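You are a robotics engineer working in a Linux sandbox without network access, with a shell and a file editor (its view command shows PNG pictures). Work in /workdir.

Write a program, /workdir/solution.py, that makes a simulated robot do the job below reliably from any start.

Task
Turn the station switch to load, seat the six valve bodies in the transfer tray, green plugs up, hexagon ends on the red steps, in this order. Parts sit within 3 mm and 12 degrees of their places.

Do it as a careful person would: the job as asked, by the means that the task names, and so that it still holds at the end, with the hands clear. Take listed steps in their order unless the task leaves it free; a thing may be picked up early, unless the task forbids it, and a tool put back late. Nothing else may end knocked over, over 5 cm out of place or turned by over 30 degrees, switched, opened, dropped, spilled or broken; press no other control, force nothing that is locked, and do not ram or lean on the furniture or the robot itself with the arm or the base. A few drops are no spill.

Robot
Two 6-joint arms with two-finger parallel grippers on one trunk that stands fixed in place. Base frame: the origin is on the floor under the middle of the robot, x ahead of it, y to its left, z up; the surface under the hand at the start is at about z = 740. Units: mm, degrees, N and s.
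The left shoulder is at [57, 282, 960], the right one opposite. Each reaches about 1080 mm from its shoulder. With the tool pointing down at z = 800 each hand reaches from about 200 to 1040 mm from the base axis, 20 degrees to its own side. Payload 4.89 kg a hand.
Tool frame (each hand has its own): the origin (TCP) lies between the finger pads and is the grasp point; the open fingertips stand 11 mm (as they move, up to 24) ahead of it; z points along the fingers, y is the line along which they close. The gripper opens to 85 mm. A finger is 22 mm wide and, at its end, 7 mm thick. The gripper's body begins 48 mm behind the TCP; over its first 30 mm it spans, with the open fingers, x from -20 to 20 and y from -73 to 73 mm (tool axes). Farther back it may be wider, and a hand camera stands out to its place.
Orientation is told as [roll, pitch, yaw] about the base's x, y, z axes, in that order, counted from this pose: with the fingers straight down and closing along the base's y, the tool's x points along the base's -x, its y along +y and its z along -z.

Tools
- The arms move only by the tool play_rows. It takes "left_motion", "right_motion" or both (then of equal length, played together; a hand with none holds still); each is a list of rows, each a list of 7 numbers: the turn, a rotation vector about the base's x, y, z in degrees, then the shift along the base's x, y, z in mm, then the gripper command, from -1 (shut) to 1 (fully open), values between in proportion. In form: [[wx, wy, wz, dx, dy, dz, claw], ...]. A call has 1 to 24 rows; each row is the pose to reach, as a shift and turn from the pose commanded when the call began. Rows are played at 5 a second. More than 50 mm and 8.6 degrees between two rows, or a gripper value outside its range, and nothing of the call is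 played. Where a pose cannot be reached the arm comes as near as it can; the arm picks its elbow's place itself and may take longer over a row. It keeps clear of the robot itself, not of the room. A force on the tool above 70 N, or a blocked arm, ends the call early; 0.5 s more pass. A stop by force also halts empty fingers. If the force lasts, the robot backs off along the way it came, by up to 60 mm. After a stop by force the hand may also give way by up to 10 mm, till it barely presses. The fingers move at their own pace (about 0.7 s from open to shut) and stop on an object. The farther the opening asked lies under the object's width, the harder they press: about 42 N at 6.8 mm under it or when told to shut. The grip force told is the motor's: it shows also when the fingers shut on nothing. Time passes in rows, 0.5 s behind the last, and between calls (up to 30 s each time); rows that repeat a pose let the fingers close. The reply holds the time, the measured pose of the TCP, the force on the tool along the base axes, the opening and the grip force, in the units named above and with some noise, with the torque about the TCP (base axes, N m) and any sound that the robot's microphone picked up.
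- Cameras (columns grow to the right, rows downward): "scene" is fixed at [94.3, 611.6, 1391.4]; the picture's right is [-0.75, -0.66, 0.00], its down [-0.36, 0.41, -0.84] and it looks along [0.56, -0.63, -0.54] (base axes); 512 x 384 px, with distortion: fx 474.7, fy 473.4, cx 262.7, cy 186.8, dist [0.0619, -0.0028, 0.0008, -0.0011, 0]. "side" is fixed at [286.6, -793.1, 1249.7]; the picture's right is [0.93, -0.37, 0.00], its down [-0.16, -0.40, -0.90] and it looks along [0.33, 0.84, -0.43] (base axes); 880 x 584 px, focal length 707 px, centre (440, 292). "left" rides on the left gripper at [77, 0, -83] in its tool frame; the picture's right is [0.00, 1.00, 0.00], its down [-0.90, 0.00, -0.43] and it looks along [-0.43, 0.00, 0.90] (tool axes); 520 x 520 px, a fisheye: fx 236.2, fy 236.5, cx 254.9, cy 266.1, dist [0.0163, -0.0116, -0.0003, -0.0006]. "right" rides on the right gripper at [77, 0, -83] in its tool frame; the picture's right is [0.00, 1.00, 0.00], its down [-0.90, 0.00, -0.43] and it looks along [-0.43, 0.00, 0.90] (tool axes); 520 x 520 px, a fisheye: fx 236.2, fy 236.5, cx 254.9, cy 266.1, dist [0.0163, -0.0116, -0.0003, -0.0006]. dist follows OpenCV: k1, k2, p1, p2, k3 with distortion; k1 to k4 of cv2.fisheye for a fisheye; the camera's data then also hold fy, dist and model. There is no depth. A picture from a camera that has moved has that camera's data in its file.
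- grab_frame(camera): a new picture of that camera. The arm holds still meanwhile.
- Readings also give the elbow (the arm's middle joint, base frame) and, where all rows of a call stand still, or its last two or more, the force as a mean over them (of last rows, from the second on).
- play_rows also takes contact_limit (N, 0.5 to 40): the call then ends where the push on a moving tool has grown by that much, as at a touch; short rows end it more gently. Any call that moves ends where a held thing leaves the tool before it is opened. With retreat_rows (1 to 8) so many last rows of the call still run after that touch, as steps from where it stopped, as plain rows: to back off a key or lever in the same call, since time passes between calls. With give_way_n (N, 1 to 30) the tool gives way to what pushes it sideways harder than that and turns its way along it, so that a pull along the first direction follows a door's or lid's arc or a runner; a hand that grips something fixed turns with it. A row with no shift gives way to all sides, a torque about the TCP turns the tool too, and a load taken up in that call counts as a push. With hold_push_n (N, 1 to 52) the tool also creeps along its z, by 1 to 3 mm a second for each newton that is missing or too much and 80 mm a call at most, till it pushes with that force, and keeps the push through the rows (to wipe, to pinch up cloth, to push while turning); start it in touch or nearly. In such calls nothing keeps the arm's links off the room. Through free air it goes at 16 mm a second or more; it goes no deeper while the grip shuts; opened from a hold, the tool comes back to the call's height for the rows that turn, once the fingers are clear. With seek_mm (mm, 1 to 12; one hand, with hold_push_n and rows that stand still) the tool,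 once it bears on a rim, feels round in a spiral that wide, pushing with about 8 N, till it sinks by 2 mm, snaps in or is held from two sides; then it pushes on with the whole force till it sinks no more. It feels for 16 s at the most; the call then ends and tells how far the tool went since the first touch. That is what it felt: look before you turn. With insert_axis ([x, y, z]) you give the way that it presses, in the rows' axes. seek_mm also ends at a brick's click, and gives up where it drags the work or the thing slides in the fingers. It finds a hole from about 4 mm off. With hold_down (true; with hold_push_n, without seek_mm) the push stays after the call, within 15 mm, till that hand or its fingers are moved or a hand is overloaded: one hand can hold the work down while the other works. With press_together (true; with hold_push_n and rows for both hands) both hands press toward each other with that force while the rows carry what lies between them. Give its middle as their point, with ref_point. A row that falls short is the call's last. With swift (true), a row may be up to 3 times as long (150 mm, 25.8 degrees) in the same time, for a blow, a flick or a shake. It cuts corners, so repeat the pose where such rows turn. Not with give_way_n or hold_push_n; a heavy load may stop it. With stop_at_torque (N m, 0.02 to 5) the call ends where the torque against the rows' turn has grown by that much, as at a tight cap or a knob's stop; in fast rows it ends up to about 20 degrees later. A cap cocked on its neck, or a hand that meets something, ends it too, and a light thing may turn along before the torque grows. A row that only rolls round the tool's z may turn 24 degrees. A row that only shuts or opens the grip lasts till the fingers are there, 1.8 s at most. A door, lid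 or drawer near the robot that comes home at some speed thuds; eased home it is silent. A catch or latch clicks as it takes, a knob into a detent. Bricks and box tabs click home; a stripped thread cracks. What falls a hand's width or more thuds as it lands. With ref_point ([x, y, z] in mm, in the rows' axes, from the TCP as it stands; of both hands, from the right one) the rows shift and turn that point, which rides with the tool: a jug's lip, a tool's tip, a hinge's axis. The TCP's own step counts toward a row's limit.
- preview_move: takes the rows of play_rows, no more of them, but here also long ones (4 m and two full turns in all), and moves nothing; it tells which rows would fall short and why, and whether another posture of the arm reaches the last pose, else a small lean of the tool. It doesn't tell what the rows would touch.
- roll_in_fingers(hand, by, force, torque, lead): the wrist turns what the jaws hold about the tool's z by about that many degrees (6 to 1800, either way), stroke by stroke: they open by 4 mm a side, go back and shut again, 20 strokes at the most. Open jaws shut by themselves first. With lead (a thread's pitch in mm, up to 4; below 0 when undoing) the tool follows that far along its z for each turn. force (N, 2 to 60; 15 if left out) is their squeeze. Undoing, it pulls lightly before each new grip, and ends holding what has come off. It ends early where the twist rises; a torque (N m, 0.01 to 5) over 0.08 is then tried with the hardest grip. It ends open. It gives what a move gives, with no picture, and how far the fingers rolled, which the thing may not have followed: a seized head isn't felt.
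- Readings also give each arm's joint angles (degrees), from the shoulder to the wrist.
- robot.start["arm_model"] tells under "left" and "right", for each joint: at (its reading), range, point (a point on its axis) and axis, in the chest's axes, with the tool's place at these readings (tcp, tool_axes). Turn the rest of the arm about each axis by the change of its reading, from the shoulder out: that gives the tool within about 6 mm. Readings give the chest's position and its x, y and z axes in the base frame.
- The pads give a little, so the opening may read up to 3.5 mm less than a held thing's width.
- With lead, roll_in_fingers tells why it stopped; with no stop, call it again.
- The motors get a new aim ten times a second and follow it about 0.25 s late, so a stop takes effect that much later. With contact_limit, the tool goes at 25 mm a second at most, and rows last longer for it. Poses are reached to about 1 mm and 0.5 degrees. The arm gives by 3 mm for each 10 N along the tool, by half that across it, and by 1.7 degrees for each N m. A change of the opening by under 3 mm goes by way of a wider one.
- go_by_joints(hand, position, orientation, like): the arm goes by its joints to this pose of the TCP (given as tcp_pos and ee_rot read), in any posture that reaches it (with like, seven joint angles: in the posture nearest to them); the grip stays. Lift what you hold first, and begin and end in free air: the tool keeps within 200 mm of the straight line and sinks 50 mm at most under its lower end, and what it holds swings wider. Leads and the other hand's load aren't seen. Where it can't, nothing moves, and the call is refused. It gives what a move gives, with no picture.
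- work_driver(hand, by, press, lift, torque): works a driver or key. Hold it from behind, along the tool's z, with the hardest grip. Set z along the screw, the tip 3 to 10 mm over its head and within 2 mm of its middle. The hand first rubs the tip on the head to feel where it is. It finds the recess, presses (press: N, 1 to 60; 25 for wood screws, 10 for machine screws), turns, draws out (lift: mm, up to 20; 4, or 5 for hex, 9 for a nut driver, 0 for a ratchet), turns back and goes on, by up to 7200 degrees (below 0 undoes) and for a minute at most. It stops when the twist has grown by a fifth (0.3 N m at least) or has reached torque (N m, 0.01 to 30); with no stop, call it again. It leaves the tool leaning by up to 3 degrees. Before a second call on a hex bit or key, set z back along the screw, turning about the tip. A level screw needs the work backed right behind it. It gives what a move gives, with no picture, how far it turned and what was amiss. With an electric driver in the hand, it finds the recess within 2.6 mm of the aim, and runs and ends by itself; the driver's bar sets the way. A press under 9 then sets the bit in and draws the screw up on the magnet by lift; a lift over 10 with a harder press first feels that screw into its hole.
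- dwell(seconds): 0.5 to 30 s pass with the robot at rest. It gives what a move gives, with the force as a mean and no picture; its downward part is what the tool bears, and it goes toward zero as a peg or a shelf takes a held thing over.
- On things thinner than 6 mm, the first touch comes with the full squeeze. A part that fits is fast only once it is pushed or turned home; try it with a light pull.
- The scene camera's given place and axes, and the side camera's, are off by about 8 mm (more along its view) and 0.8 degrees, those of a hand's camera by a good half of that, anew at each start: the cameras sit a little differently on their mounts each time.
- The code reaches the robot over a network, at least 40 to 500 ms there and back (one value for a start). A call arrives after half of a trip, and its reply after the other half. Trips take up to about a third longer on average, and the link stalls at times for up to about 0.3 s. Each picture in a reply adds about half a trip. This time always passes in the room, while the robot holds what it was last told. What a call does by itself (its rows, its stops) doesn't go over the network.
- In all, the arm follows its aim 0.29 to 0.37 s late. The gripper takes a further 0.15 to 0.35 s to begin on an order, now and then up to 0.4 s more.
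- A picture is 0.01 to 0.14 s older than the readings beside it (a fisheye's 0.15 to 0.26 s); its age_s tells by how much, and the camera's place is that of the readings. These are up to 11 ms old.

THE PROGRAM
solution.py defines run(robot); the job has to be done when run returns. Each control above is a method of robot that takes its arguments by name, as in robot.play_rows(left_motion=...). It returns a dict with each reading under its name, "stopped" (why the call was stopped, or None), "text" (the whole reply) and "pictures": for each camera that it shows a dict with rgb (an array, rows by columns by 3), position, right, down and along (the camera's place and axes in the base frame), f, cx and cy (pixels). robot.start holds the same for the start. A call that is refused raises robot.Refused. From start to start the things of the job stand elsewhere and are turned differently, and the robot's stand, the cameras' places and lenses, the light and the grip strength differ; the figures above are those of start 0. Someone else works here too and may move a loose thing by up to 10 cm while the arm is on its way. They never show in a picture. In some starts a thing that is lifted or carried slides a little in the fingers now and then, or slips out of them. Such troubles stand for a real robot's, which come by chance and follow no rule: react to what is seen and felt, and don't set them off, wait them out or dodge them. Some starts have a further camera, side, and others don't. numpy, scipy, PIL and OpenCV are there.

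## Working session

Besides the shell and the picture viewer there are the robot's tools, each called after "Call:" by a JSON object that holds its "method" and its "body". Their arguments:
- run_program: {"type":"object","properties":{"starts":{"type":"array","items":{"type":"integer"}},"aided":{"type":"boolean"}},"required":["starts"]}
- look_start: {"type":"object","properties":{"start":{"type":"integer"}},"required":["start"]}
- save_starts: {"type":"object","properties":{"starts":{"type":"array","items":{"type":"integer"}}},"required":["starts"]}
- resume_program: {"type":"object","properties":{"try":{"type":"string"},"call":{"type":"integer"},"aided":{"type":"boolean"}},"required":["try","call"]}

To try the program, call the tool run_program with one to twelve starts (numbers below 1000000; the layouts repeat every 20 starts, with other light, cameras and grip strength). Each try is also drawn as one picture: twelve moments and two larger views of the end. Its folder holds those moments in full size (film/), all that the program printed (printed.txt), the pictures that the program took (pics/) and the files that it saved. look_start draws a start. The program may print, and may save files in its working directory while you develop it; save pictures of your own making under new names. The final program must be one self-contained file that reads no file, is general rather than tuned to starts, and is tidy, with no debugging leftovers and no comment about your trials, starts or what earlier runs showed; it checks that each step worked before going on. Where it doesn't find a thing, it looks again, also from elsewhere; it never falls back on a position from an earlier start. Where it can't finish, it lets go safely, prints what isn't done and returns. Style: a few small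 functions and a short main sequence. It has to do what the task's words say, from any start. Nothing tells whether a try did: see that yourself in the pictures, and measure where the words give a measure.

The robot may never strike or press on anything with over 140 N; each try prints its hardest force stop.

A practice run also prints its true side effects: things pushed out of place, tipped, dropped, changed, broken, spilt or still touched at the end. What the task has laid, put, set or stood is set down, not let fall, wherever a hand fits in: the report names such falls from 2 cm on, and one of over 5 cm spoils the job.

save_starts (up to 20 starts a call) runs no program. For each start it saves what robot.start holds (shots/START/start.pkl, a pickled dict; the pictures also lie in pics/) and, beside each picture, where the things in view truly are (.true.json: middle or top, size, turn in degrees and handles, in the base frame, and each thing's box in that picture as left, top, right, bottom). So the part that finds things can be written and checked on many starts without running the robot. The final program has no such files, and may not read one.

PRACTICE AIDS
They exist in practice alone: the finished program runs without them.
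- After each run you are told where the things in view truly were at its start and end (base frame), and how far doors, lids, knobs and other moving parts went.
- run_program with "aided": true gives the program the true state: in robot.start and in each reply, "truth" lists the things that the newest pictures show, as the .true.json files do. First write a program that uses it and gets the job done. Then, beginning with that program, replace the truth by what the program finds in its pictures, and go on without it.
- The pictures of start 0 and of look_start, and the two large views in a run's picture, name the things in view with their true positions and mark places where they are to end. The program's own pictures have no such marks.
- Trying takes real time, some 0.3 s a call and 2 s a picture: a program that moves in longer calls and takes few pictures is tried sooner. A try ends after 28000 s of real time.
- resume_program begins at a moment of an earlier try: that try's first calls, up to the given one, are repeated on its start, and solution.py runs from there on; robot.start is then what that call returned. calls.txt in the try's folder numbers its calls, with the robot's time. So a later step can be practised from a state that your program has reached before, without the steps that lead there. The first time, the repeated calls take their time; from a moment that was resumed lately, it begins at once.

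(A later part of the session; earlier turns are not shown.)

```bash
cd /workdir && cat mk.sh && wc -l src/*.py && cat src/c_arms.py
```

```text
#!/bin/sh
cd /workdir; if [ "$1" = final ]; then cat src/*.py > solution.py; else cat src/*.py dev/log.py > solution.py; fi; python3 -c "import solution" && wc -l solution.py
  149 src/a_shapes.py
  314 src/b_vision.py
  223 src/c_arms.py
  421 src/d_job.py
 1107 total
# ---------------------------------------------------------------- arms

Posture = namedtuple("Posture", "neutral wrist stretch")
Grasp = namedtuple("Grasp", "effort width pose")  # pose: the tool's, in the valve's frame

SPREAD = 14  # how much wider than the valve the fingers open
WRIST_RADII = (60, 65, 90)  # around the three wrist joints, from the hand inwards


class Hand:
    """One arm with its gripper and camera. The measured pose scatters about the aim, from which moves are counted."""

    def __init__(self, robot, name):
        self.robot, self.name, self.side = robot, name, 1 if name == "left" else -1
        self.shoulder = np.add(robot.start["chest position"], [60, 420 * self.side, 0])
        self.rest = shift(420, 560 * self.side, 1100) @ DOWN
        self.claw, self.load, self.held_width = 1.0, None, 0  # load: the held valve's pose in the tool's frame
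        self.read(robot.start)
        self.aim = self.pose
        lens, camera = robot.start["pictures"][name], np.eye(4)
        camera[:3] = np.c_[lens["right"], lens["down"], lens["along"], lens["position"]]
        self.mount = inv(self.pose) @ camera

    def read(self, reply):
        self.pose = shift(*reply[self.name + "_tcp_pos"]) @ DOWN
        self.pose[:3, :3] = Rotation.from_euler("xyz", reply[self.name + "_ee_rot"], degrees=True).as_matrix() @ DOWN[:3, :3]
        self.opening = reply[self.name + "_width"]
        if self.load is not None and self.opening < self.held_width - 8:
            self.load = None
            raise Trouble("the valve slipped out of the fingers")

    def play(self, steps, **options):
        """Play rows; tells why the arm stopped early, if it did."""
        rows = [[float(value) for value in (*step[3:], *step[:3], self.claw)] for step in steps]
        reply = self.robot.play_rows(**{self.name + "_motion": rows}, **options)
        self.aim = nudged(self.aim, steps[-1])
        try:
            self.read(reply)
        finally:
            error = step_between(self.aim, self.pose)
            lost = reply["stopped"] or "hold_push_n" in options or norm(error) > 6
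            self.aim = nudged(self.aim, error * (1 if lost else 0.2))
        return reply["stopped"]

    def follow(self, poses):
        for first in range(0, len(poses), 22):
            batch = poses[first:first + 22]
            if self.play([step_between(self.aim, pose) for pose in batch]) or not alike(self.pose, batch[-1], 12, 4):
                self.read(self.robot.dwell(seconds=1))
                raise Trouble("the arm was held up")

    def slide(self, goal, row=25, **options):
        """Shift straight to the goal's place without turning."""
        step = np.r_[goal[:3, 3] - self.aim[:3, 3], 0, 0, 0]
        count = min(1 + int(norm(step) / row), 24)
        return self.play([step * n / count for n in range(1, count + 1)], **options)

    def feel(self, goal, row=8, limit=8):
        """Like slide, but slowly, and only until something is touched."""
        return self.slide(goal, row, contact_limit=limit)

    def press(self):
        """Sink until the hand bears lightly on something."""
        self.play([np.zeros(6)] * 15, hold_push_n=4.5, insert_axis=[0, 0, -1])

    def back_off(self):
        """Rise clear of everything that stands on the table."""
        if (missing := TABLE + 115 - self.pose[2, 3]) > 5:
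            self.slide(shift(z=missing) @ self.pose)

    def settle(self, goal):
        self.follow(self.glide(self.aim, goal))

    def grip(self, opening):
        claw = float(np.clip((opening - 42.5) / 43, -1, 1))
        if claw != self.claw:
            self.claw = claw
            self.play([np.zeros(6)])

    @property
    def grasp(self):
        return Grasp(0, self.held_width, inv(self.load))

    def release(self):
        self.load = None
        self.grip(self.held_width + SPREAD)

    def look(self):
        self.read(self.robot.dwell(seconds=0.5))
        return View(self, self.robot.grab_frame(camera=self.name)["pictures"][self.name])

    def posture(self, tool):
        """The tool's pose with the last joint at zero, the three wrist joints, and how far the arm is stretched."""
        axis = unit(tool[:3, 2])
        last = tool[:3, 3] - 242 * axis
        x, y, _ = last - self.shoulder
        pan = np.arctan2(y, x) + self.side * np.arcsin(134 / max(np.hypot(x, y), 150))
        across = np.array([-np.sin(pan), np.cos(pan), 0])
        back = unit(np.cross(across, axis))
        middle = last + 100 * back
        first = middle + 134 * self.side * across
        neutral = np.eye(4)
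        neutral[:3] = np.c_[back, np.cross(axis, back), axis, tool[:3, 3]]
        return Posture(neutral, np.array([last, middle, first]), norm(first - self.shoulder))

    def glide(self, start, goal):
        """Poses a row apart, along a straight line, that keep the last joint within its range."""
        rolls = [roll_of(self.posture(pose), pose) for pose in (start, goal)]

        def at(part):
            return self.posture(start + part * (goal - start)).neutral @ turn(z=np.interp(part, [0, 1], rolls))

        probes = [at(part) for part in np.linspace(0, 1, 9)]
        rows = 8 * max(max(norm(step[:3]) / 40, norm(step[3:]) / 7) for step in map(step_between, probes, probes[1:]))
        return [at(part) for part in np.linspace(0, 1, 2 + int(rows))[1:]]

    def room(self, tool, parts, obstacles, floor=TABLE):
        """The gap between the obstacles and the hand with these fingers and load; negative if out of reach."""
        posture = self.posture(tool)
        if not 250 < posture.stretch < 805 or abs(roll_of(posture, tool)) > 171 or tool[1, 3] * self.side < -380:
            return -np.inf
        points = np.vstack([posture.wrist, placed(tool, np.vstack(HAND_BODY + parts))]).T
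        gaps = np.min([points[2] - floor] + [(faces[:, :3] @ points + faces[:, 3:]).max(0) for faces in obstacles], 0)
        return min((gaps[:3] - WRIST_RADII).min(), gaps[3:].min())

    def travel_room(self, tool, obstacles):
        load = [] if self.load is None else [placed(self.load, part) for part in VALVE_BULK]
        return self.room(tool, fingers(round(self.opening)) + load, obstacles, floor=TABLE + 65)


def roll_of(posture, tool):
    """The angle of the last joint."""
    along, across, _ = tool[:3, 0] @ posture.neutral[:3, :3]
    return np.degrees(np.arctan2(across, along))


# ---------------------------------------------------------------- the workplace

def faces_of(pose, parts):
    return [np.unique(ConvexHull(part).equations.round(4), axis=0) @ inv(pose) for part in parts]


class Bench:
    """The two hands, and where things were last seen."""

    def __init__(self, robot):
        self.hands = self.right, self.left = Hand(robot, "right"), Hand(robot, "left")
        self.tray = self.box = self.board = None
        self.seated, self.loose, self.unclear = [], [], []  # valves; of the unclear ones only the place is known
        self.misses = []  # poses of the tool at which picking up went wrong

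    @property
    def valves(self):
        return self.seated + self.loose + self.unclear

    def enter(self, valve):
        in_place = any(alike(valve, self.tray @ seat, 2.6, 7) for seat in SEATS)
        (self.seated if in_place else self.loose).append(valve)

    def obstacles(self, without=None):
        things = [(self.tray, TRAY_BULK), (self.box, BOX_BULK + KNOB_BULK), (self.board, BOARD_BULK)]
        things += [(valve, VALVE_BULK) for valve in self.valves if valve is not without]
        return [faces for pose, parts in things if pose is not None for faces in faces_of(pose, parts)]

    def over_tray(self, pose):
        return bool(np.all(abs((inv(self.tray) @ pose)[:2, 3]) < [140, 98]))

    def open_seats(self, without=None):
        """The empty seats; a row that has been begun is filled first."""
        rows = [[self.tray @ seat for seat in row] for row in (SEATS[:3], SEATS[3:])]
        others = [valve for valve in self.valves if valve is not without]
        rows = [[seat for seat in row if all(apart(seat, other) > 60 for other in others)] for row in rows]
        return min(rows, key=lambda row: len(row) or 4) if len(rows[0]) != len(rows[1]) else rows[0] + rows[1]

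    def free_spots(self, without=None):
        """Places on the table with room around them, those near the middle first."""
        spots = np.array([(x, y, TABLE) for x in range(480, 840, 40) for y in range(-440, 300, 40)])
        gaps = np.min([((spots + [0, 0, 10]) @ faces[:, :3].T + faces[:, 3]).max(1) for faces in self.obstacles(without)], 0)
        costs = norm(spots[:, :2] - [620, -60], axis=1) + 8 * np.maximum(110 - gaps, 0)
        return [shift(*spots[n]) for n in np.argsort(costs)[:6] if gaps[n] > 50]

    def go(self, hand, goal):
        """Move the hand to the goal by the lowest way that is clear of everything."""
        obstacles = self.obstacles()
        margin = np.clip(min(hand.travel_room(end, obstacles) for end in (hand.pose, goal)) - 2, 0, 15)
        detours = [[shift(600, y, 1020) @ DOWN] for y in (150 * hand.side, hand.pose[1, 3], goal[1, 3])]
        for via, height in itertools.product([[], *detours, detours[1] + detours[2]], (0, 920, 990, 1070)):
            ends = [shift(z=max(height - pose[2, 3], 0)) @ pose for pose in (hand.pose, goal)]
            stops = [hand.pose, ends[0], *via, ends[1], goal]
            path = [pose for a, b in zip(stops, stops[1:]) if not np.allclose(a, b) for pose in hand.glide(a, b)]
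            if all(hand.travel_room(pose, obstacles) > margin for pose in path):
                return hand.follow(path)
        raise Trouble("there is no clear way for the hand")

    def park(self, hand):
        if not alike(hand.pose, hand.rest, 20, 10):
            self.go(hand, hand.rest)

    def travel(self, hand, goal):
        self.park(self.left if hand is self.right else self.right)
        self.go(hand, goal)

    def look_at(self, hand, place, bearing=0, aside=0):
        """A picture of a place from above or from a little aside, as steep and near as the arm can come."""
        hand.grip(85)
        obstacles = self.obstacles()
        x, y, _ = place[:3, 3] - hand.shoulder
        outward = shift(*place[:2, 3], TABLE) @ turn(z=np.degrees(np.arctan2(y, x)))
        for tilt, distance in sorted(itertools.product(range(0, 50, 8), (150, 190, 230, 300)), key=lambda c: 3 * c[0] + c[1]):
            tool = outward @ turn(y=-tilt) @ turn(z=bearing) @ DOWN @ shift(-50, aside, -distance)
            if hand.travel_room(tool, obstacles) > 15:
                self.travel(hand, tool)
                return hand.look()
        raise Trouble("a place cannot be looked at from close by")

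    def overviews(self, hand):
        """Pictures of the table from one high place after another."""
        hand.grip(85)
        for x, y, tilt in ((620, 170, 10), (740, 350, 15), (720, 0, 20), (520, 380, 0), (520, 0, 0), (640, -200, 15)):
            self.travel(hand, shift(x, y * hand.side, 1070) @ turn(y=-tilt) @ DOWN)
            yield hand.look()
```

```bash
cd /workdir && cat src/d_job.py
```

```text
# ---------------------------------------------------------------- finding things

def find_tray(view, least=2.5):
    tray = locate(view, TRAY, range(0, 180, 4), least)
    return None if tray is None else refit(STEPS, [view], tray, NEARLY)


def find_box(view):
    return locate(view, BOX, range(-30, 31, 3), 1.45)


def find_board(view):
    return locate(view, BOARD, range(-30, 31, 3), 5.5)


def find_station(bench, hand):
    """Find the tray, the switch box and the instruction board; returns the pictures."""
    views = []
    for view in bench.overviews(hand):
        views.append(view)
        sightings = find_tray(view, 3.5), find_box(view), find_board(view)
        known = [old if new is None else new for old, new in zip((bench.tray, bench.box, bench.board), sightings)]
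        bench.tray, bench.box, bench.board = known
        if all(pose is not None for pose in known):
            return views
    raise Trouble("the tray, the switch box or the instruction board was not found")


def tray_view(bench, hand, bearing=0, aside=0):
    """A close picture of the tray, which is searched for if it is gone from its place."""
    for _ in range(3):
        view = bench.look_at(hand, bench.tray, bearing, aside)
        tray = find_tray(view)
        if tray is None:
            tray = next((tray for tray in map(find_tray, bench.overviews(hand)) if tray is not None), bench.tray)
        elif apart(tray, bench.tray) < 30:
            bench.tray = min(tray, tray @ turn(z=180), key=lambda pose: norm(step_between(bench.tray, pose)))
            return view
        bench.tray = tray
    raise Trouble("the tray was not found")


def calibrate(bench, hand):
    """Find how the camera really sits on the hand: so that the tray stands in one place in four pictures."""
    given = hand.mount
    for _ in range(3):
        matchers = []
        for bearing, aside in ((100, 0), (0, 70), (0, -70), (-100, 0)):
            view = tray_view(bench, hand, bearing, aside)
            matchers.append(matcher(STEPS, [view], bench.tray, 2))

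        def misses(step):
            hand.mount = given @ nudged(np.eye(4), step[6:])
            return [match(nudged(bench.tray, step[:6])) for match in matchers]

        step = solve(lambda step: np.concatenate(misses(step)), np.r_[ON_TABLE, ON_MOUNT], 15)
        if all(np.median(abs(miss)) < 0.6 for miss in misses(step)):
            bench.tray = nudged(bench.tray, step[:6])
            return
        hand.mount = given
    raise Trouble("the pictures of the tray do not agree")


def seen_again(view, valve):
    """The valve's pose as far as this picture tells more about it, or None if it no longer lies so."""
    if not view.commands(valve):
        return valve
    if view.range_to(valve) > 240:
        return valve if view.shows("brass", placed(valve, 0.5 * BARREL)).mean() > 0.5 else None
    score, pose = fit_valve([view], valve)
    if pose[2, 2] > 0.9 and overlap(view, {"green": [PLUG], "hidden": [PLUG]}, pose[None], 0.6)[0] < 0.3:
        return None
    return pose if score > CLEARLY or (score > PASSABLY and alike(pose, valve, 4, 6)) else None


def take_stock(bench, view):
    """Bring the lists of valves up to date with a picture; an unclear valve stays so until it is inspected."""
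    if (board := find_board(view)) is not None and apart(board, bench.board) > 25:
        bench.board = board
    bench.loose = [pose for valve in bench.loose if (pose := seen_again(view, valve)) is not None]
    doubted, bench.unclear = bench.unclear, [place for place in bench.unclear if not view.commands(place)]
    blanked = view.covered(bench.board, BOARD_PRINT, 2) | view.covered(bench.box, [LOAD_LAMP], 6)
    for valve in bench.seated + bench.loose:
        blanked |= view.covered(valve, VALVE["brass"], 2)
    if view.hand.load is not None:
        blanked |= view.covered(view.tool @ view.hand.load, VALVE["brass"], 25)
    for score, pose in find_valves(view, blanked):
        if all(apart(pose, other) > 25 for other in bench.valves):
            plain = score > CLEARLY and not bench.over_tray(pose) and all(apart(pose, place) > 35 for place in doubted)
            (bench.loose if plain else bench.unclear).append(pose)


def inspect(bench, hand, place):
    """Look at an unclear valve from both sides and from above, to see how it lies."""
    try:
        views = [bench.look_at(hand, place, bearing, aside) for bearing, aside in ((0, 80), (70, 0), (0, -80))]
    finally:
        bench.unclear = [other for other in bench.unclear if other is not place]
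    score, pose = any_valve_near(views, place, bench.seated + bench.loose)
    if score > PASSABLY and all(norm(pose[:3, 3] - other[:3, 3]) > 30 for other in bench.seated + bench.loose):
        bench.enter(pose)


def check_tray(bench, hand):
    """See which valves sit properly in the tray."""
    views = [tray_view(bench, hand, 0, aside) for aside in (-70, 70)]
    bench.tray = refit(TRAY, views, bench.tray, ON_TABLE)
    bench.seated, bench.loose = [], [valve for valve in bench.loose if not bench.over_tray(valve)]
    for seat in (bench.tray @ seat for seat in SEATS):
        if all(view.shows("brass", placed(seat, 0.5 * BARREL)).mean() > 0.6 for view in views):
            score, pose = fit_valve(views, seat, ANYHOW)
            if score > 0.62 and alike(pose, seat, 6, 15):
                bench.enter(pose)
    for view in views:
        take_stock(bench, view)


def survey(bench, hand):
    """Check the tray, then look over the table until it is known how each valve lies."""
    check_tray(bench, hand)
    overviews = itertools.chain(*map(bench.overviews, bench.hands))
    while len(bench.seated) < len(SEATS):
        if bench.unclear:
            inspect(bench, bench.left if bench.unclear[0][1, 3] > 200 else bench.right, bench.unclear[0])
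        elif len(bench.valves) < len(SEATS) and (view := next(overviews, None)):
            take_stock(bench, view)
        else:
            break


# ---------------------------------------------------------------- planning

Move = namedtuple("Move", "cost hand valve grasp target")

ABOVE = shift(z=85)
ROOMY, TIGHT = 3, -7  # the least room around a grasp: as a rule, and where nothing else is left


def grasps_at(frame, width, effort, leans):
    """Grasps that shut along the frame's y, both ways round; a lean is a pitch, and how far the tips go past the frame."""
    for (pitch, depth), flip in itertools.product(leans, (0, 180)):
        pose = frame @ turn(y=pitch) @ turn(z=flip) @ DOWN @ shift(z=depth - fingertip(width))
        yield Grasp(effort + (90 - abs(90 - abs(pitch))) / 12 - depth / 8, width, pose)


def both_ways(*leans):
    return sorted({(sign * pitch, depth) for pitch, depth in leans for sign in (1, -1)})


def all_grasps():
    """By the barrel, by the end faces, by the stem, and at any roll by the hexagon or the round end."""
    yield from grasps_at(shift(x=9), 42, 0, both_ways((0, 7.5), (14, 5), (28, 2.8), (20, 9), (33, 9), (45, 9), (90, 9)))
    yield from grasps_at(turn(z=90), 54, 4, both_ways(*[(pitch, 7) for pitch in (0, 18, 35, 50, 62, 90, 112)]))
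    for spin in range(0, 180, 45):
        yield from grasps_at(shift(6.1, 0, 33) @ turn(z=spin), 17, 6, both_ways((0, 9.5), (35, 5)))
    for roll in range(0, 180, 30):
        hexagon, mouth, width = shift(x=-17) @ turn(x=roll), shift(x=26) @ turn(x=roll), 38 if roll % 60 else 43
        yield from grasps_at(hexagon, width, 10, [(0, 7), (-25, 4), (-45, 4), (-90, 6), (-135, 4), (-155, 4), (180, 7)])
        yield from grasps_at(mouth, 42, 12, [(0, 7), (25, 6), (45, 5), (90, 9), (135, 5), (155, 6), (180, 7)])


GRASPS = list(all_grasps())


def working_room(hand, valve, grasp, obstacles):
    """The gap around a hand that comes down to a valve at this pose and opens or shuts."""
    tool = valve @ grasp.pose
    if tool[2, 2] > -0.4 or abs(tool[2, 1]) > 0.4:
        return -np.inf
    parts = fingers(grasp.width) + fingers(grasp.width + SPREAD)
    room = hand.room(tool, parts, obstacles)
    return room if room < TIGHT or hand.room(ABOVE @ tool, parts, obstacles) > 8 else -np.inf


def resting_places(spots, attitudes):
    return [spot @ turn(z=yaw) @ attitude for attitude in attitudes for spot in spots for yaw in range(0, 360, 30)]


def nearest_rests(valve):
    """The two ways of lying on the table that differ least from how this valve lies."""
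    return sorted([UPRIGHT] + TOPPLED, key=lambda attitude: -attitude[2, :3] @ valve[2, :3])[:2]


def easiest_move(bench, valve, stops, margin):
    """The first move of this valve on a way to a seat with so many stops on the table, or None.

    The last stop stands it upright; the one before only gets it out into the open.
    """
    obstacles, seats, spots = bench.obstacles(valve), bench.open_seats(valve), bench.free_spots(valve)
    dead_ends = set()

    def search(start, stops, margin):
        places = (seats, resting_places(spots, [UPRIGHT]), resting_places(spots[:2], nearest_rests(start)))[stops]
        picks = []
        for hand, grasp in itertools.product(bench.hands, GRASPS):
            if (room := working_room(hand, start, grasp, obstacles)) > margin:
                missed = sum(alike(start @ grasp.pose, miss, 12, 12) for miss in bench.misses)
                picks.append((grasp.effort + max(10 - room, 0) / 2 + (hand is bench.left) + 3 * missed, hand, grasp))
        for (cost, hand, grasp), place in itertools.product(sorted(picks, key=lambda pick: pick[0]), places):
            if place.tobytes() not in dead_ends and working_room(hand, place, grasp, obstacles) > ROOMY:
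                if not stops or search(place, stops - 1, ROOMY):
                    return Move(cost, hand, start, grasp, place)
                dead_ends.add(place.tobytes())
        return None

    return search(valve, stops, margin)


def plan(bench):
    """The best next move, or None. Fallen valves come first; grasps with no room to spare come last."""
    fallen = [valve for valve in bench.loose if bench.over_tray(valve) or valve[2, 2] < 0.9]
    for margin, valves, stops in itertools.product((ROOMY, TIGHT), (fallen, bench.loose), range(3)):
        if moves := [move for valve in valves if (move := easiest_move(bench, valve, stops, margin))]:
            return min(moves, key=lambda move: move.cost)
    return None


# ---------------------------------------------------------------- the job

def box_view(bench, hand):
    hand.grip(85)
    bench.travel(hand, bench.box @ FACE @ shift(x=-50, z=-130))
    return hand.look()


def measure_box(bench, hand):
    """Measure the switch box from close by; it is searched for if it is not where it seemed to be."""
    sightings = (box for box in map(find_box, bench.overviews(hand)) if box is not None)
    while (box := find_box(box_view(bench, hand))) is None:
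        bench.box = next(sightings, None)
        if bench.box is None:
            raise Trouble("the switch box was not found")
    bench.box = box


def turn_switch(bench, hand):
    """Turn the knob until the LOAD lamp is lit and the RUN lamp is dark."""
    knob = bench.box @ FACE @ shift(z=-35) @ turn(z=RUN_ANGLE)
    for _ in range(3):
        hand.grip(55)
        hand.settle(knob @ shift(z=-40))
        if not hand.feel(knob):
            hand.grip(4)
            if hand.opening > 6:
                angles = np.linspace(5, LOAD_ANGLE - RUN_ANGLE, 16)
                hand.play([step_between(hand.pose, hand.pose @ turn(z=angle)) for angle in angles])
            hand.grip(55)
        hand.slide(knob @ shift(z=-90))
        view = box_view(bench, hand)
        if stands_out(view, "bright", LOAD_LAMP, bench.box) and not stands_out(view, "bright", RUN_LAMP, bench.box):
            return
    raise Trouble("the switch could not be turned to LOAD")


def pick_up(bench, hand, expected, grasp):
    """Look again from just above, come down by feel, grip, check the width, and lift."""
    room = working_room(hand, expected, grasp, bench.obstacles(expected))
    bench.misses.append(expected @ grasp.pose)
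    hand.grip(grasp.width + SPREAD)
    bench.travel(hand, ABOVE @ expected @ grasp.pose)
    take_stock(bench, hand.look())
    valve = next((valve for valve in bench.loose if alike(valve, expected, 15, 20)), None)
    if valve is None or working_room(hand, valve, grasp, bench.obstacles(valve)) < min(room, ROOMY) - 2:
        raise Trouble("things do not lie as they did")
    tool = valve @ grasp.pose
    hand.settle(shift(z=70) @ tool)
    if hand.feel(shift(z=8) @ tool) or hand.feel(tool, 3):
        raise Trouble("something is in the way of the fingers")
    hand.grip(0)
    bench.loose = [other for other in bench.loose if other is not valve]
    if abs(hand.opening - grasp.width) > 3:
        hand.grip(grasp.width + SPREAD)
        raise Trouble("the fingers did not close on the valve as they should")
    along_pads = step_between(inv(grasp.pose), inv(hand.pose) @ valve) * [1, 0, 1, 0, 1, 0]
    hand.load, hand.held_width = nudged(inv(grasp.pose), along_pads), grasp.width
    hand.slide(ABOVE @ tool)


def check_grip(hand, view):
    """See whether the valve has slid in the fingers, and where to."""
    def seen(x, z, pitch):
        return fit_valve([view], hand.pose @ shift(x, 0, z) @ turn(y=pitch) @ hand.load, IN_GRIP, hand.pose)

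    valve = seen(0, 0, 0)
    if valve.score < 0.66:
        slid = best_of(itertools.starmap(seen, itertools.product((0, -9, 9, -18, 18), (0, 7), (0, -25, 25))))
        valve = slid if slid.score > valve.score + 0.05 else valve
    if valve.score > 0.64 and not alike(valve.pose, hand.pose @ hand.load, 3.5, 5):
        hand.load = inv(hand.pose) @ valve.pose


def find_seat(bench, view, seat):
    """Where this seat is in a new picture."""
    tray = find_tray(view, 1.5)
    if tray is not None:
        bench.tray = tray
        for place in (tray @ place for place in SEATS):
            if alike(place, seat, 15, 10):
                return place
    raise Trouble("the tray has moved")


def tool_at(bench, hand, target):
    """The tool's pose that puts the held valve at the target."""
    if working_room(hand, target, hand.grasp, bench.obstacles()) < 0:
        raise Trouble("the valve cannot be put where it was meant to go")
    return target @ inv(hand.load)


def lower_onto(bench, hand, target):
    """Lower the valve until it rests at the target; where it stops short, try a little to either end."""
    for along in (0, -1.3, 1.3, -2.6, 2.6):
        check_grip(hand, hand.look())
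        hand.settle(shift(z=17) @ tool_at(bench, hand, target @ shift(x=along)))
        hand.press()
        miss = step_between(target, hand.pose @ hand.load)
        if abs(miss[:2] @ target[:2, 1]) < 1.3 and abs(miss[2]) < 4.5:
            return
    raise Trouble("the valve does not come to rest at its place")


def set_down(bench, hand, target):
    """Carry the valve to a seat or a place on the table, lower it until it rests there, and let go."""
    over = ABOVE @ tool_at(bench, hand, target)
    before = shift(*(-45 * unit(over[:3, 0] * [1, 1, 0]))) @ over
    bench.travel(hand, before if hand.travel_room(before, bench.obstacles()) > 10 else over)
    view = hand.look()
    check_grip(hand, view)
    if bench.over_tray(target):
        target = find_seat(bench, view, target)
    else:
        take_stock(bench, view)
    tool = tool_at(bench, hand, target)
    hand.settle(ABOVE @ tool)
    if hand.feel(shift(z=22) @ tool):
        raise Trouble("something is in the way of the valve")
    lower_onto(bench, hand, target)
    bench.enter(target)
    hand.release()
    hand.slide(ABOVE @ hand.pose)


def deliver(bench, hand, target):
    """Set the held valve down; where that fails, try any open seat, and after that a free place on the table."""
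    for attempt in range(3):
        try:
            return set_down(bench, hand, target)
        except Trouble as trouble:
            if hand.load is None:
                raise
            print("Trying again:", trouble)
            hand.back_off()
        obstacles = bench.obstacles()
        places = bench.open_seats() if attempt == 0 else []
        places += resting_places(bench.free_spots(), [UPRIGHT] + nearest_rests(hand.pose @ hand.load))
        target = next((place for place in places if working_room(hand, place, hand.grasp, obstacles) > 1), target)
    raise Trouble("the valve could not be set down as planned")


def put_aside(bench, hand):
    """Lower the valve, however it is held, onto a free place on the table, to be looked at anew."""
    for over in resting_places(bench.free_spots(), [shift(z=150) @ DOWN]):
        if hand.travel_room(over, bench.obstacles()) > 10:
            bench.travel(hand, over)
            hand.feel(shift(z=-135) @ over)
            hand.release()
            bench.unclear.append(shift(*over[:2, 3], TABLE) @ UPRIGHT)
            return hand.back_off()
    raise Trouble("there is no free place for the valve")


def free_hands(bench):
    for hand in bench.hands:
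        hand.back_off()
        if hand.load is not None:
            put_aside(bench, hand)


def load_tray(bench):
    """Move one valve after another until a look at the tray shows all of them seated."""
    hand, fruitless = bench.right, 0
    for _ in range(50):
        try:
            free_hands(bench)
            survey(bench, hand)
            if len(bench.seated) == len(SEATS):
                return
            if move := plan(bench):
                hand = move.hand
                pick_up(bench, hand, move.valve, move.grasp)
                deliver(bench, hand, move.target)
            else:
                bench.loose, fruitless = [], fruitless + 1
        except Trouble as trouble:
            print("Looking again:", trouble)
        if fruitless == 3:
            raise Trouble("the other valves were not found or cannot be gripped")
    raise Trouble("too many attempts failed")


def leave(bench):
    """Put down whatever is held, and move both hands out of the way."""
    for step in (free_hands, lambda bench: bench.park(bench.right), lambda bench: bench.park(bench.left)):
        with contextlib.suppress(Trouble, bench.right.robot.Refused):
            step(bench)


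def run(robot):
    bench = Bench(robot)
    try:
        views = find_station(bench, bench.left)
        calibrate(bench, bench.left)
        bench.board = fit(BOARD, views, bench.board)
        measure_box(bench, bench.left)
        turn_switch(bench, bench.left)
        calibrate(bench, bench.right)
        load_tray(bench)
        print("Done: the switch is at LOAD and all six valves are seated.")
    except (Trouble, robot.Refused) as trouble:
        print(f"Not done: {trouble}; {len(bench.seated)} of {len(SEATS)} valves are seated.")
    leave(bench)
```

```bash
cd /workdir && cat src/a_shapes.py src/b_vision.py
```

```text
"""Turn the station switch to LOAD, then seat the six valve bodies in the transfer tray.

Everything is found with the hand cameras, by fitting the outlines of known shapes to colour edges.
Poses are 4 x 4 matrices; units are mm, degrees and N.
"""
import contextlib
import functools
import itertools
from collections import namedtuple

import cv2
import numpy as np
from scipy.spatial import ConvexHull
from scipy.spatial.transform import Rotation

inv = np.linalg.inv
norm = np.linalg.norm


class Trouble(Exception):
    """A step did not work out."""


# ---------------------------------------------------------------- poses

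def shift(x=0.0, y=0.0, z=0.0):
    pose = np.eye(4)
    pose[:3, 3] = x, y, z
    return pose


def turn(x=0.0, y=0.0, z=0.0):
    pose = np.eye(4)
    pose[:3, :3] = cv2.Rodrigues(np.radians([x, y, z]))[0]
    return pose


def nudged(pose, step):
    """The pose shifted by step[:3] and turned about its own origin by step[3:], along the outer axes."""
    moved = turn(*step[3:]) @ pose
    moved[:3, 3] = pose[:3, 3] + step[:3]
    return moved


def step_between(start, end):
    spin = Rotation.from_matrix(end[:3, :3] @ start[:3, :3].T).as_rotvec(degrees=True)
    return np.r_[end[:3, 3] - start[:3, 3], spin]


def alike(a, b, mm, degrees):
    step = step_between(a, b)
    return norm(step[:3]) < mm and norm(step[3:]) < degrees


def placed(pose, points):
    return points @ pose[:3, :3].T + pose[:3, 3]


def unit(vectors):
    return vectors / (norm(vectors, axis=-1, keepdims=True) + 1e-12)


def apart(a, b):
    return norm(a[:2, 3] - b[:2, 3])


# ---------------------------------------------------------------- shapes, each a set of convex parts

def box(xs, ys, zs):
    return np.array(list(itertools.product(xs, ys, zs)), float)


def rings(*profile, corners=16):
    """Points on circles about the x axis, from (x, radius) pairs."""
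    angles = np.arange(corners) * 2 * np.pi / corners
    return np.array([(x, r * np.cos(a), r * np.sin(a)) for x, r in profile for a in angles])


def post(x, y, *profile):
    """Like rings, about an upright axis through (x, y)."""
    return rings(*profile, corners=12)[:, [1, 2, 0]] + [x, y, 0]


def slab(half_width, *corners):
    """A polygon of (y, z) corners drawn out along x, as points along its rim."""
    rim = [np.linspace(a, b, 1 + int(norm(np.subtract(a, b)) / 9), endpoint=False)
           for a, b in zip(corners, corners[1:] + corners[:1])]
    return np.array([(x, y, z) for y, z in np.vstack(rim) for x in (-half_width, 0, half_width)])


TABLE = 740.0
DOWN = turn(y=180)

# Valve: origin in the middle of the bore, x from the hexagon to the round end, z towards the plug.
PLUG = post(6.1, 0, (34.3, 8.3), (37.1, 8.3), (37.9, 7.5))
STEM = post(6.1, 0, (10, 8.4), (34.3, 8.4))
BARREL = rings((-13.8, 14), (-10.8, 17.8), (-3.2, 20.3), (26.6, 20.6), corners=20)
HEXAGON = np.vstack([rings((-26.6, 17.5)), rings((-25.1, 20.7), (-13.8, 20.7), corners=6)])
VALVE = {"brass": [HEXAGON, BARREL, STEM, PLUG], "green": [PLUG]}
VALVE_BULK = [rings((-27, 21.5), (0, 21.5), (27, 21.5), corners=12), post(6.1, 0, (20, 9), (38, 9))]
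UPRIGHT = shift(z=21)
TOPPLED = [UPRIGHT @ turn(x=roll) for roll in (60, -60, 112, -112)] + [shift(z=27) @ turn(y=pitch) for pitch in (90, -90)]

# Tray: origin on the table. A seat is the pose of a valve in its pocket, hexagon outwards on the red step.
SEATS = [turn(z=row) @ shift(x, -36.6, 31) @ turn(z=90) for row in (0, 180) for x in (-75.8, 0, 75.8)]
STEPS = {"step": [placed(seat, box((-27.8, -12.9), (-21.8, 21.8), (-21, -19.5))) for seat in SEATS]}
TRAY = {**STEPS, "green": [placed(seat, PLUG) for seat in SEATS]}
POCKET_MOUTHS = [placed(seat, box((-27.8, 27.8), (-21.8, 21.8), [-12.3])) for seat in SEATS]
TRAY_BULK = [box((-122, 122), (-80, 80), (0, 10)), box((-118, 118), (-70, 70), (0, 19))]

# Switch box: origin on the table under the knob. On its face x runs down the slope and z into the box.
FACE = shift(z=56) @ turn(y=-32) @ DOWN
RUN_LAMP, LOAD_LAMP = (placed(FACE, post(0, y, (0, 7.2), (-2, 7.2))) for y in (58, -58))
STRIPE = placed(FACE, box((-125, 40), (83.5, 90), [0]))
BOX = {"bright": [RUN_LAMP], "red": [STRIPE]}
BOX_BULK = [np.vstack([placed(FACE, box((-132, 47), (-93, 93), [0])), box((-40, 112), (-93, 93), [0])])]
KNOB_BULK = [placed(FACE, post(0, 0, (0, 24), (-25, 24)))]
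RUN_ANGLE, LOAD_ANGLE = -40, 40

# Instruction board: origin in the middle of its lower edge. On its sheet x runs upwards and y to the left.
SHEET = turn(y=-63)
BOARD = {"brass": [placed(SHEET @ shift(up, -right), box((-17, 17), (-13, 13), [0]))
                   for up in (45.3, 92.6) for right in (52, 100.4, 148.3)]
         + [placed(SHEET @ shift(up, left) @ turn(z=-29), box((-35, 35), (-12, 12), [0]))
            for up, left in ((72.4, 53.5), (83.4, 99.1), (92.6, 146.4))]}
BOARD_PRINT = [placed(SHEET, box((18, 300), (-212, 212), [0]))]
BOARD_BULK = [np.vstack([placed(SHEET, box((0, 300), (-212, 212), [0])), box([195], (-212, 212), [0])])]

# Hand, in the tool's frame.
HAND_BODY = [slab(20, (-20, -47), (20, -47), (40, -80), (-40, -80)),
             slab(38, (-38, -95), (38, -95), (38, -190), (-38, -190)),
             box((-56, -32), (-18, 0, 18), (-80, -100, -120)),
             np.array([(x, y, z) for x, z in ((66, -88), (78, -83), (90, -78), (100, -100), (77, -112), (55, -112))
                       for y in (-14, 0, 14)], float)]


def fingertip(opening):
    """How far the fingertips stand ahead of the grasp point."""
    return np.interp(opening, [9, 42, 62.5, 85], [24, 22.2, 18.4, 11])


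@functools.lru_cache
def fingers(opening):
    y, z = opening / 2, fingertip(opening)
    pad = slab(11, (y, z), (y + 7.5, z), (y + 13, z - 7), (y + 13, z - 38), (y, z - 38))
    links = slab(15, (y, z - 38), (y + 13, z - 38), (y + 32, z - 43), (72, -76), (60, -86), (8, -70))
    return [part * [1, side, 1] for part in (pad, links) for side in (1, -1)]


# ---------------------------------------------------------------- pictures

ON_TABLE = np.array([30, 30, 0, 0, 0, 30.0])  # how far a fit may move a pose: x, y, z and the turns about them
ANYHOW = np.array([30, 30, 8, 15, 15, 30.0])
IN_GRIP = np.array([8, 0, 4, 0, 20, 0.0])
NEARLY = np.array([1, 1, 0, 0, 0, 0.5])
ON_MOUNT = np.array([5, 5, 5, 1, 1, 1.0])

INSET = {"brass": 0.35, "green": 0.15, "red": 0.3, "step": 0.3, "bright": 0}  # pixels by which a colour ends short of its thing's outline

CLEARLY, PASSABLY = 0.74, 0.45  # how well a fitted valve explains its pictures

Found = namedtuple("Found", "score pose")


def colour_edges(strength, floor):
    """Where a colour is, and the points of its outline to a fraction of a pixel."""
    level = strength - np.maximum(0.5 * cv2.dilate(strength, np.ones((5, 5), np.uint8)), floor)
    points = []
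    for a, b, (du, dv) in ((level[:, :-1], level[:, 1:], (1, 0)), (level[:-1], level[1:], (0, 1))):
        v, u = np.nonzero((a > 0) != (b > 0))
        part = a[v, u] / (a[v, u] - b[v, u])
        points.append(np.c_[u + part * du, v + part * dv])
    return level > 0, np.vstack(points)


def without_holes(mask, largest):
    _, labels, stats, _ = cv2.connectedComponentsWithStats((~mask).astype(np.uint8), connectivity=4)
    return mask | (stats[labels, cv2.CC_STAT_AREA] < largest)


def outline_gap(rays, parts):
    """The angle by which each ray misses the nearest convex part, negative inside; in the camera's frame."""
    gaps = []
    for points in parts:
        ahead = unit(points.sum(0))
        mirror = unit(ahead + [0, 0, 1])
        flat = (points - 2 * np.outer(points @ mirror, mirror))[:, :2] / (points @ ahead)[:, None]
        order = cv2.convexHull(flat.astype(np.float32), returnPoints=False)[:, 0]
        gaps.append((unit(np.cross(points[np.roll(order, -1)], points[order])) @ rays.T).max(0))
    return np.min(gaps, 0)


class View:
    """One picture of a hand's fisheye camera, taken apart into colours."""

    def __init__(self, hand, picture):
        self.hand, self.lens, self.tool = hand, picture, hand.pose
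        self.rays = self.rays_at(np.dstack(np.indices(picture["rgb"].shape[:2])[::-1]))
        self.hidden = self.covered(self.tool, fingers(round(hand.opening)) + HAND_BODY[:1], 3) | (self.rays[..., 2] < 0.49)
        self.masks, self.edges = {"hidden": self.hidden}, {}
        red, green, blue = cv2.split(cv2.GaussianBlur(picture["rgb"].astype(np.float32), (0, 0), 0.6))
        cast = np.clip(np.median((green / (blue + 1))[~self.hidden]) / 0.97, 0.93, 1.12)
        yellow = green - cast * blue
        for colour, strength, floor in (("brass", yellow, 6 + 0.12 * green),
                                        ("green", np.minimum(green - red, 2.5 * yellow), 14 + 0.2 * green),
                                        ("red", red + blue - 2 * green, 25),
                                        ("bright", np.maximum(red, green), 0.7 * np.percentile(green[~self.hidden], 70))):
            mask, points = colour_edges(strength, floor)
            self.masks[colour] = without_holes(mask, 1200)
            inner = cv2.erode(self.masks[colour].astype(np.uint8), np.ones((3, 3))) > 0
            if colour == "red":
                inner |= cv2.dilate(self.masks["brass"].astype(np.uint8), np.ones((5, 5))) > 0
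            spots = tuple(np.round(points).astype(int).T[::-1])
            self.edges[colour] = self.rays_at(points[~(self.hidden | inner)[spots]])
        self.masks["step"], self.edges["step"] = self.masks["red"], self.edges["red"]

    @property
    def camera(self):
        return self.tool @ self.hand.mount

    def bend(self, angle):
        return 1 + angle ** 2 * np.polyval(self.lens["dist"][::-1], angle ** 2)

    def rays_at(self, pixels):
        flat = (pixels - np.array([self.lens["cx"], self.lens["cy"]])) / [self.lens["f"], self.lens["fy"]]
        angle = bent = np.minimum(norm(flat, axis=-1, keepdims=True), 1.3)
        for _ in range(3):
            angle = bent / self.bend(angle)
        return np.concatenate([unit(flat) * np.sin(angle), np.cos(angle)], -1)

    def shows(self, colour, points):
        """Whether the picture has this colour at these points of the room."""
        ray = unit(placed(inv(self.camera), points))
        angle = np.minimum(np.arccos(ray[..., 2:]), 1.3)
        flat = unit(ray[..., :2]) * angle * self.bend(angle)
        pixels = np.round(flat * [self.lens["f"], self.lens["fy"]] + [self.lens["cx"], self.lens["cy"]]).astype(int)
        u, v = np.moveaxis(np.clip(pixels, 0, np.array(self.hidden.shape[::-1]) - 1), -1, 0)
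        return self.masks[colour][v, u]

    def range_to(self, pose):
        return norm(pose[:3, 3] - self.camera[:3, 3])

    def commands(self, valve):
        """Whether a valve at this pose would be in plain sight."""
        return self.shows("hidden", placed(valve, VALVE_BULK[0])).mean() < 0.25 and self.range_to(valve) < 600

    def gap(self, rays, pose, parts):
        """Pixels from these rays to the outline of the parts at this pose."""
        local = inv(self.camera) @ pose
        return self.lens["f"] * outline_gap(rays, [placed(local, part) for part in parts])

    def covered(self, pose, parts, margin):
        points = placed(pose, np.vstack(parts))
        mask = self.around(self.rays, points.mean(0), 20 + norm(points - points.mean(0), axis=1).max())
        mask[mask] = self.gap(self.rays[mask], pose, parts) < margin
        return mask

    def hit(self, rays, height):
        """Where rays come down to this height."""
        camera = self.camera
        rays = rays @ camera[:3, :3].T
        return camera[:3, 3] + rays * ((height - camera[2, 3]) / np.minimum(rays[..., 2], -0.05))[..., None]

    def around(self, rays, point, radius):
        """Which rays pass within this radius of a point."""
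        local = placed(inv(self.camera), point)
        return rays @ local > (np.sqrt(local @ local - radius ** 2) if norm(local) > radius else -np.inf)

    def blobs(self, colour):
        _, _, stats, centres = cv2.connectedComponentsWithStats(self.masks[colour].astype(np.uint8))
        return self.rays_at(centres[1:][stats[1:, cv2.CC_STAT_AREA] >= 5])


# ---------------------------------------------------------------- fitting shapes to pictures

def solve(misses, slack, reach):
    """The step, of about the size of slack, that brings most misses to zero; far misses count less and less."""
    free = np.nonzero(slack)[0]
    step = np.zeros(len(slack))
    for scale in np.geomspace(reach, 0.9, 9):
        miss = misses(step)
        slopes = np.array([(misses(step + 0.05 * probe) - miss) / 0.05 for probe in np.eye(len(slack))[free]])
        weighted = slopes / (1 + (miss / scale) ** 2) ** 2
        stiffness = slack[free] ** -2.0
        step[free] -= np.linalg.solve(weighted @ slopes.T + np.diag(stiffness), weighted @ miss + stiffness * step[free])
    return step


def matcher(shape, views, pose, reach):
    """A function that tells, for any pose of the shape, how far the edges near this pose miss its outline."""
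    def gap(view, rays, at, colour):
        miss = view.gap(rays, at, shape[colour])
        return INSET[colour] + (np.maximum(miss, view.gap(rays, at, POCKET_MOUTHS)) if colour == "step" else miss)

    near = [(view, view.edges[colour][abs(gap(view, view.edges[colour], pose, colour)) < 2.5 * reach], colour)
            for view in views for colour in shape]
    return lambda at: np.concatenate([gap(view, rays, at, colour) for view, rays, colour in near])


def fit(shape, views, pose, slack=ON_TABLE, reach=5, axes=np.eye(4)):
    """The pose near this one at which the shape's outline lies on the pictures' edges; slack is along the axes."""
    misses = matcher(shape, views, pose, reach)
    local = inv(axes) @ pose
    return axes @ nudged(local, solve(lambda step: misses(axes @ nudged(local, step)), slack, reach))


def anchored(view, rays, anchor, attitude, yaws):
    """Poses on the table, one for each ray and yaw, that put a point of the shape on the ray."""
    turned = np.array([shift(z=TABLE) @ turn(z=yaw) @ attitude for yaw in yaws])
    points = turned[:, :3, :3] @ anchor + turned[:, :3, 3]
    poses = np.tile(turned, (len(rays), 1, 1, 1))
    poses[..., :3, 3] += view.hit(rays, points[0, 2])[:, None] - points
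    return poses.reshape(-1, 4, 4)


def overlap(view, shape, poses, scale):
    """For each pose, how many of the shape's parts, scaled about their middles, lie on their colour."""
    total = np.zeros(len(poses))
    for colour, parts in shape.items():
        for part in parts:
            points = part.mean(0) + scale * (part - part.mean(0))[::1 + len(part) // 16]
            total += view.shows(colour, points @ poses[:, :3, :3].transpose(0, 2, 1) + poses[:, None, :3, 3]).mean(1)
    return total


def contrast(view, shape, poses):
    """For each pose, how many of the shape's parts show as patches of their own."""
    return overlap(view, shape, poses, 0.5) - overlap(view, shape, poses, 1.6)


def stands_out(view, colour, part, pose):
    return contrast(view, {colour: [part]}, pose[None])[0] > 0.3


def refit(shape, views, pose, slack):
    """Like fit, with only those parts of the shape that show in all pictures."""
    showing = {colour: [part for part in parts if all(stands_out(view, colour, part, pose) for view in views)]
               for colour, parts in shape.items()}
    showing = {colour: parts for colour, parts in showing.items() if parts}
    return fit(showing, views, pose, slack, reach=2) if showing else pose


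def within_reach(points):
    return (abs(points[..., 0] - 750) < 500) & (abs(points[..., 1]) < 750)


def locate(view, shape, yaws, least):
    """The pose of a thing on the table of which at least so many coloured parts show, or None."""
    poses = np.vstack([anchored(view, view.blobs(colour), part.mean(0), np.eye(4), yaws)
                       for colour, parts in shape.items() for part in parts])
    poses = poses[within_reach(poses[:, :3, 3])]
    if not len(poses):
        return None
    pose = fit(shape, [view], poses[contrast(view, shape, poses).argmax()], reach=3)
    return pose if contrast(view, shape, pose[None])[0] >= least else None


def likeness(view, pose):
    """How well a valve at this pose explains the picture: about 1 if it does, under 0.6 if it hardly does."""
    near = view.around(view.rays, pose[:3, 3], 48) & ~view.hidden
    rays, brass, green = view.rays[near], view.masks["brass"][near], view.masks["green"][near]
    gap = view.gap(rays, pose, VALVE["brass"]) + INSET["brass"]
    plug = view.gap(rays, pose, [PLUG]) < 0
    if (view.camera[:3, 3] - pose[:3, 3]) @ pose[:3, 2] < 0:
        plug &= view.gap(rays, pose, [HEXAGON, BARREL, STEM]) > 0
    inside, rim = gap < 0, abs(gap) < 2
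    whole = np.pi * (26 * view.lens["f"] / view.range_to(pose)) ** 2
    if inside.sum() < 0.3 * whole:
        return 0.0
    wrong_plug = (plug != green)[gap < 2].sum() / max(plug.sum(), 0.05 * whole)
    return brass[inside].mean() - (brass != inside)[rim].mean() - 0.25 * min(wrong_plug, 2)


def best_of(found):
    return max(found, key=lambda one: one.score)


def fit_valve(views, guess, slack=ON_TABLE, axes=np.eye(4)):
    pose = fit(VALVE, views, guess, slack, 1200 / views[0].range_to(guess), axes)
    return Found(np.mean([likeness(view, pose) for view in views]), pose)


def rough_likeness(views, poses):
    return sum(overlap(view, {"brass": [HEXAGON, BARREL, BARREL, STEM]}, poses, 0.95)
               + 0.5 * overlap(view, {"green": [PLUG]}, poses, 0.6) for view in views)


def unlike(poses, scores, count, degrees):
    """The best few poses that are turned differently from each other."""
    chosen = []
    for pose in poses[np.argsort(-scores)]:
        if len(chosen) < count and not any(alike(pose, other, np.inf, degrees) for other in chosen):
            chosen.append(pose)
    return chosen


def upright_valve_at(view, ray):
    """The best fit of an upright valve on the table whose barrel lies on this ray."""
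    yaws = range(0, 360, 15)
    middle = view.hit(ray, TABLE + 21)
    plugs = view.blobs("green")
    poses = np.vstack([anchored(view, ray[None], np.array([5.0, 0, 2]), UPRIGHT, yaws),
                       anchored(view, plugs[view.around(plugs, middle, 50)], PLUG.mean(0), UPRIGHT, yaws)])
    scores = rough_likeness([view], poses) - 0.1 * np.maximum(norm(middle - poses[:, :3, 3], axis=1) - 16, 0)
    return best_of(fit_valve([view], guess) for guess in unlike(poses, scores, 3, 55))


def sunk(poses):
    """How far valves at these poses would reach into the table."""
    heights = poses[..., 2, :3] @ np.vstack(VALVE_BULK).T + poses[..., 2, 3:]
    return np.maximum(TABLE - 2 - heights.min(-1), 0)


def any_valve_near(views, place, others):
    """The best fit of a valve that lies anyhow near this place, clear of the others: many guesses climb uphill."""
    def score(poses):
        astray = np.maximum(norm(poses[:, :2, 3] - place[:2, 3], axis=1) - 35, 0)
        crowded = sum(np.maximum(40 - norm(poses[:, :3, 3] - other[:3, 3], axis=1), 0) for other in others)
        return rough_likeness(views, poses) - 0.1 * (astray + crowded + sunk(poses))

    def shaken(poses, mm, degrees):
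        moved = poses.copy()
        moved[:, :3, :3] = Rotation.from_rotvec(chance.normal(0, degrees, (len(poses), 3)), True).as_matrix() @ poses[:, :3, :3]
        moved[:, :3, 3] += chance.normal(0, mm, (len(poses), 3))
        return moved

    def merit(valve):
        on_outline = abs(misses(valve.pose)) < 1
        return valve.score + on_outline.sum() / (1 + len(on_outline)) - 0.05 * sunk(valve.pose)

    chance = np.random.default_rng(0)
    poses = shaken(np.tile(shift(*place[:2, 3], TABLE + 30), (400, 1, 1)), 10, 180)
    scores = score(poses)
    for mm in np.geomspace(8, 0.7, 70):
        tried = shaken(poses, mm, 3 * mm)
        better = (marks := score(tried)) > scores
        poses[better], scores[better] = tried[better], marks[better]
    misses = matcher(VALVE, views, poses[scores.argmax()], 12)
    best = max((fit_valve(views, guess, ANYHOW) for guess in unlike(poses, scores, 8, 30)), key=merit)
    turned = np.array([best.pose @ turn(z=flip) @ turn(x=roll) for flip in (0, 180) for roll in range(0, 360, 20)])
    return max([best] + [fit_valve(views, guess, ANYHOW) for guess in unlike(turned, score(turned), 8, 30)], key=merit)


def find_valves(view, blanked):
    """An upright valve fitted to each thick patch of brass in plain sight, outside the blanked pixels."""
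    spots = view.hit(view.rays, TABLE + 21)
    mm_per_pixel = norm(spots - view.camera[:3, 3], axis=-1) / view.lens["f"]
    _, patches = cv2.connectedComponents((view.masks["brass"] & ~blanked).astype(np.uint8))
    brass = ~np.isin(patches, np.r_[0, np.unique(patches[~within_reach(spots)])])
    found = []
    for _ in range(12):
        thickness = cv2.distanceTransform(brass.astype(np.uint8), cv2.DIST_L2, 5) * mm_per_pixel
        peak = np.unravel_index(thickness.argmax(), thickness.shape)
        if thickness[peak] < 11:
            break
        brass &= ~view.around(view.rays, spots[peak], 22)
        if view.commands(shift(*spots[peak])):
            valve = upright_valve_at(view, view.rays[peak])
            found.append(valve if valve.score > CLEARLY else Found(0, shift(*spots[peak])))
            brass &= ~view.covered(valve.pose, VALVE["brass"], 1)
    return found
```

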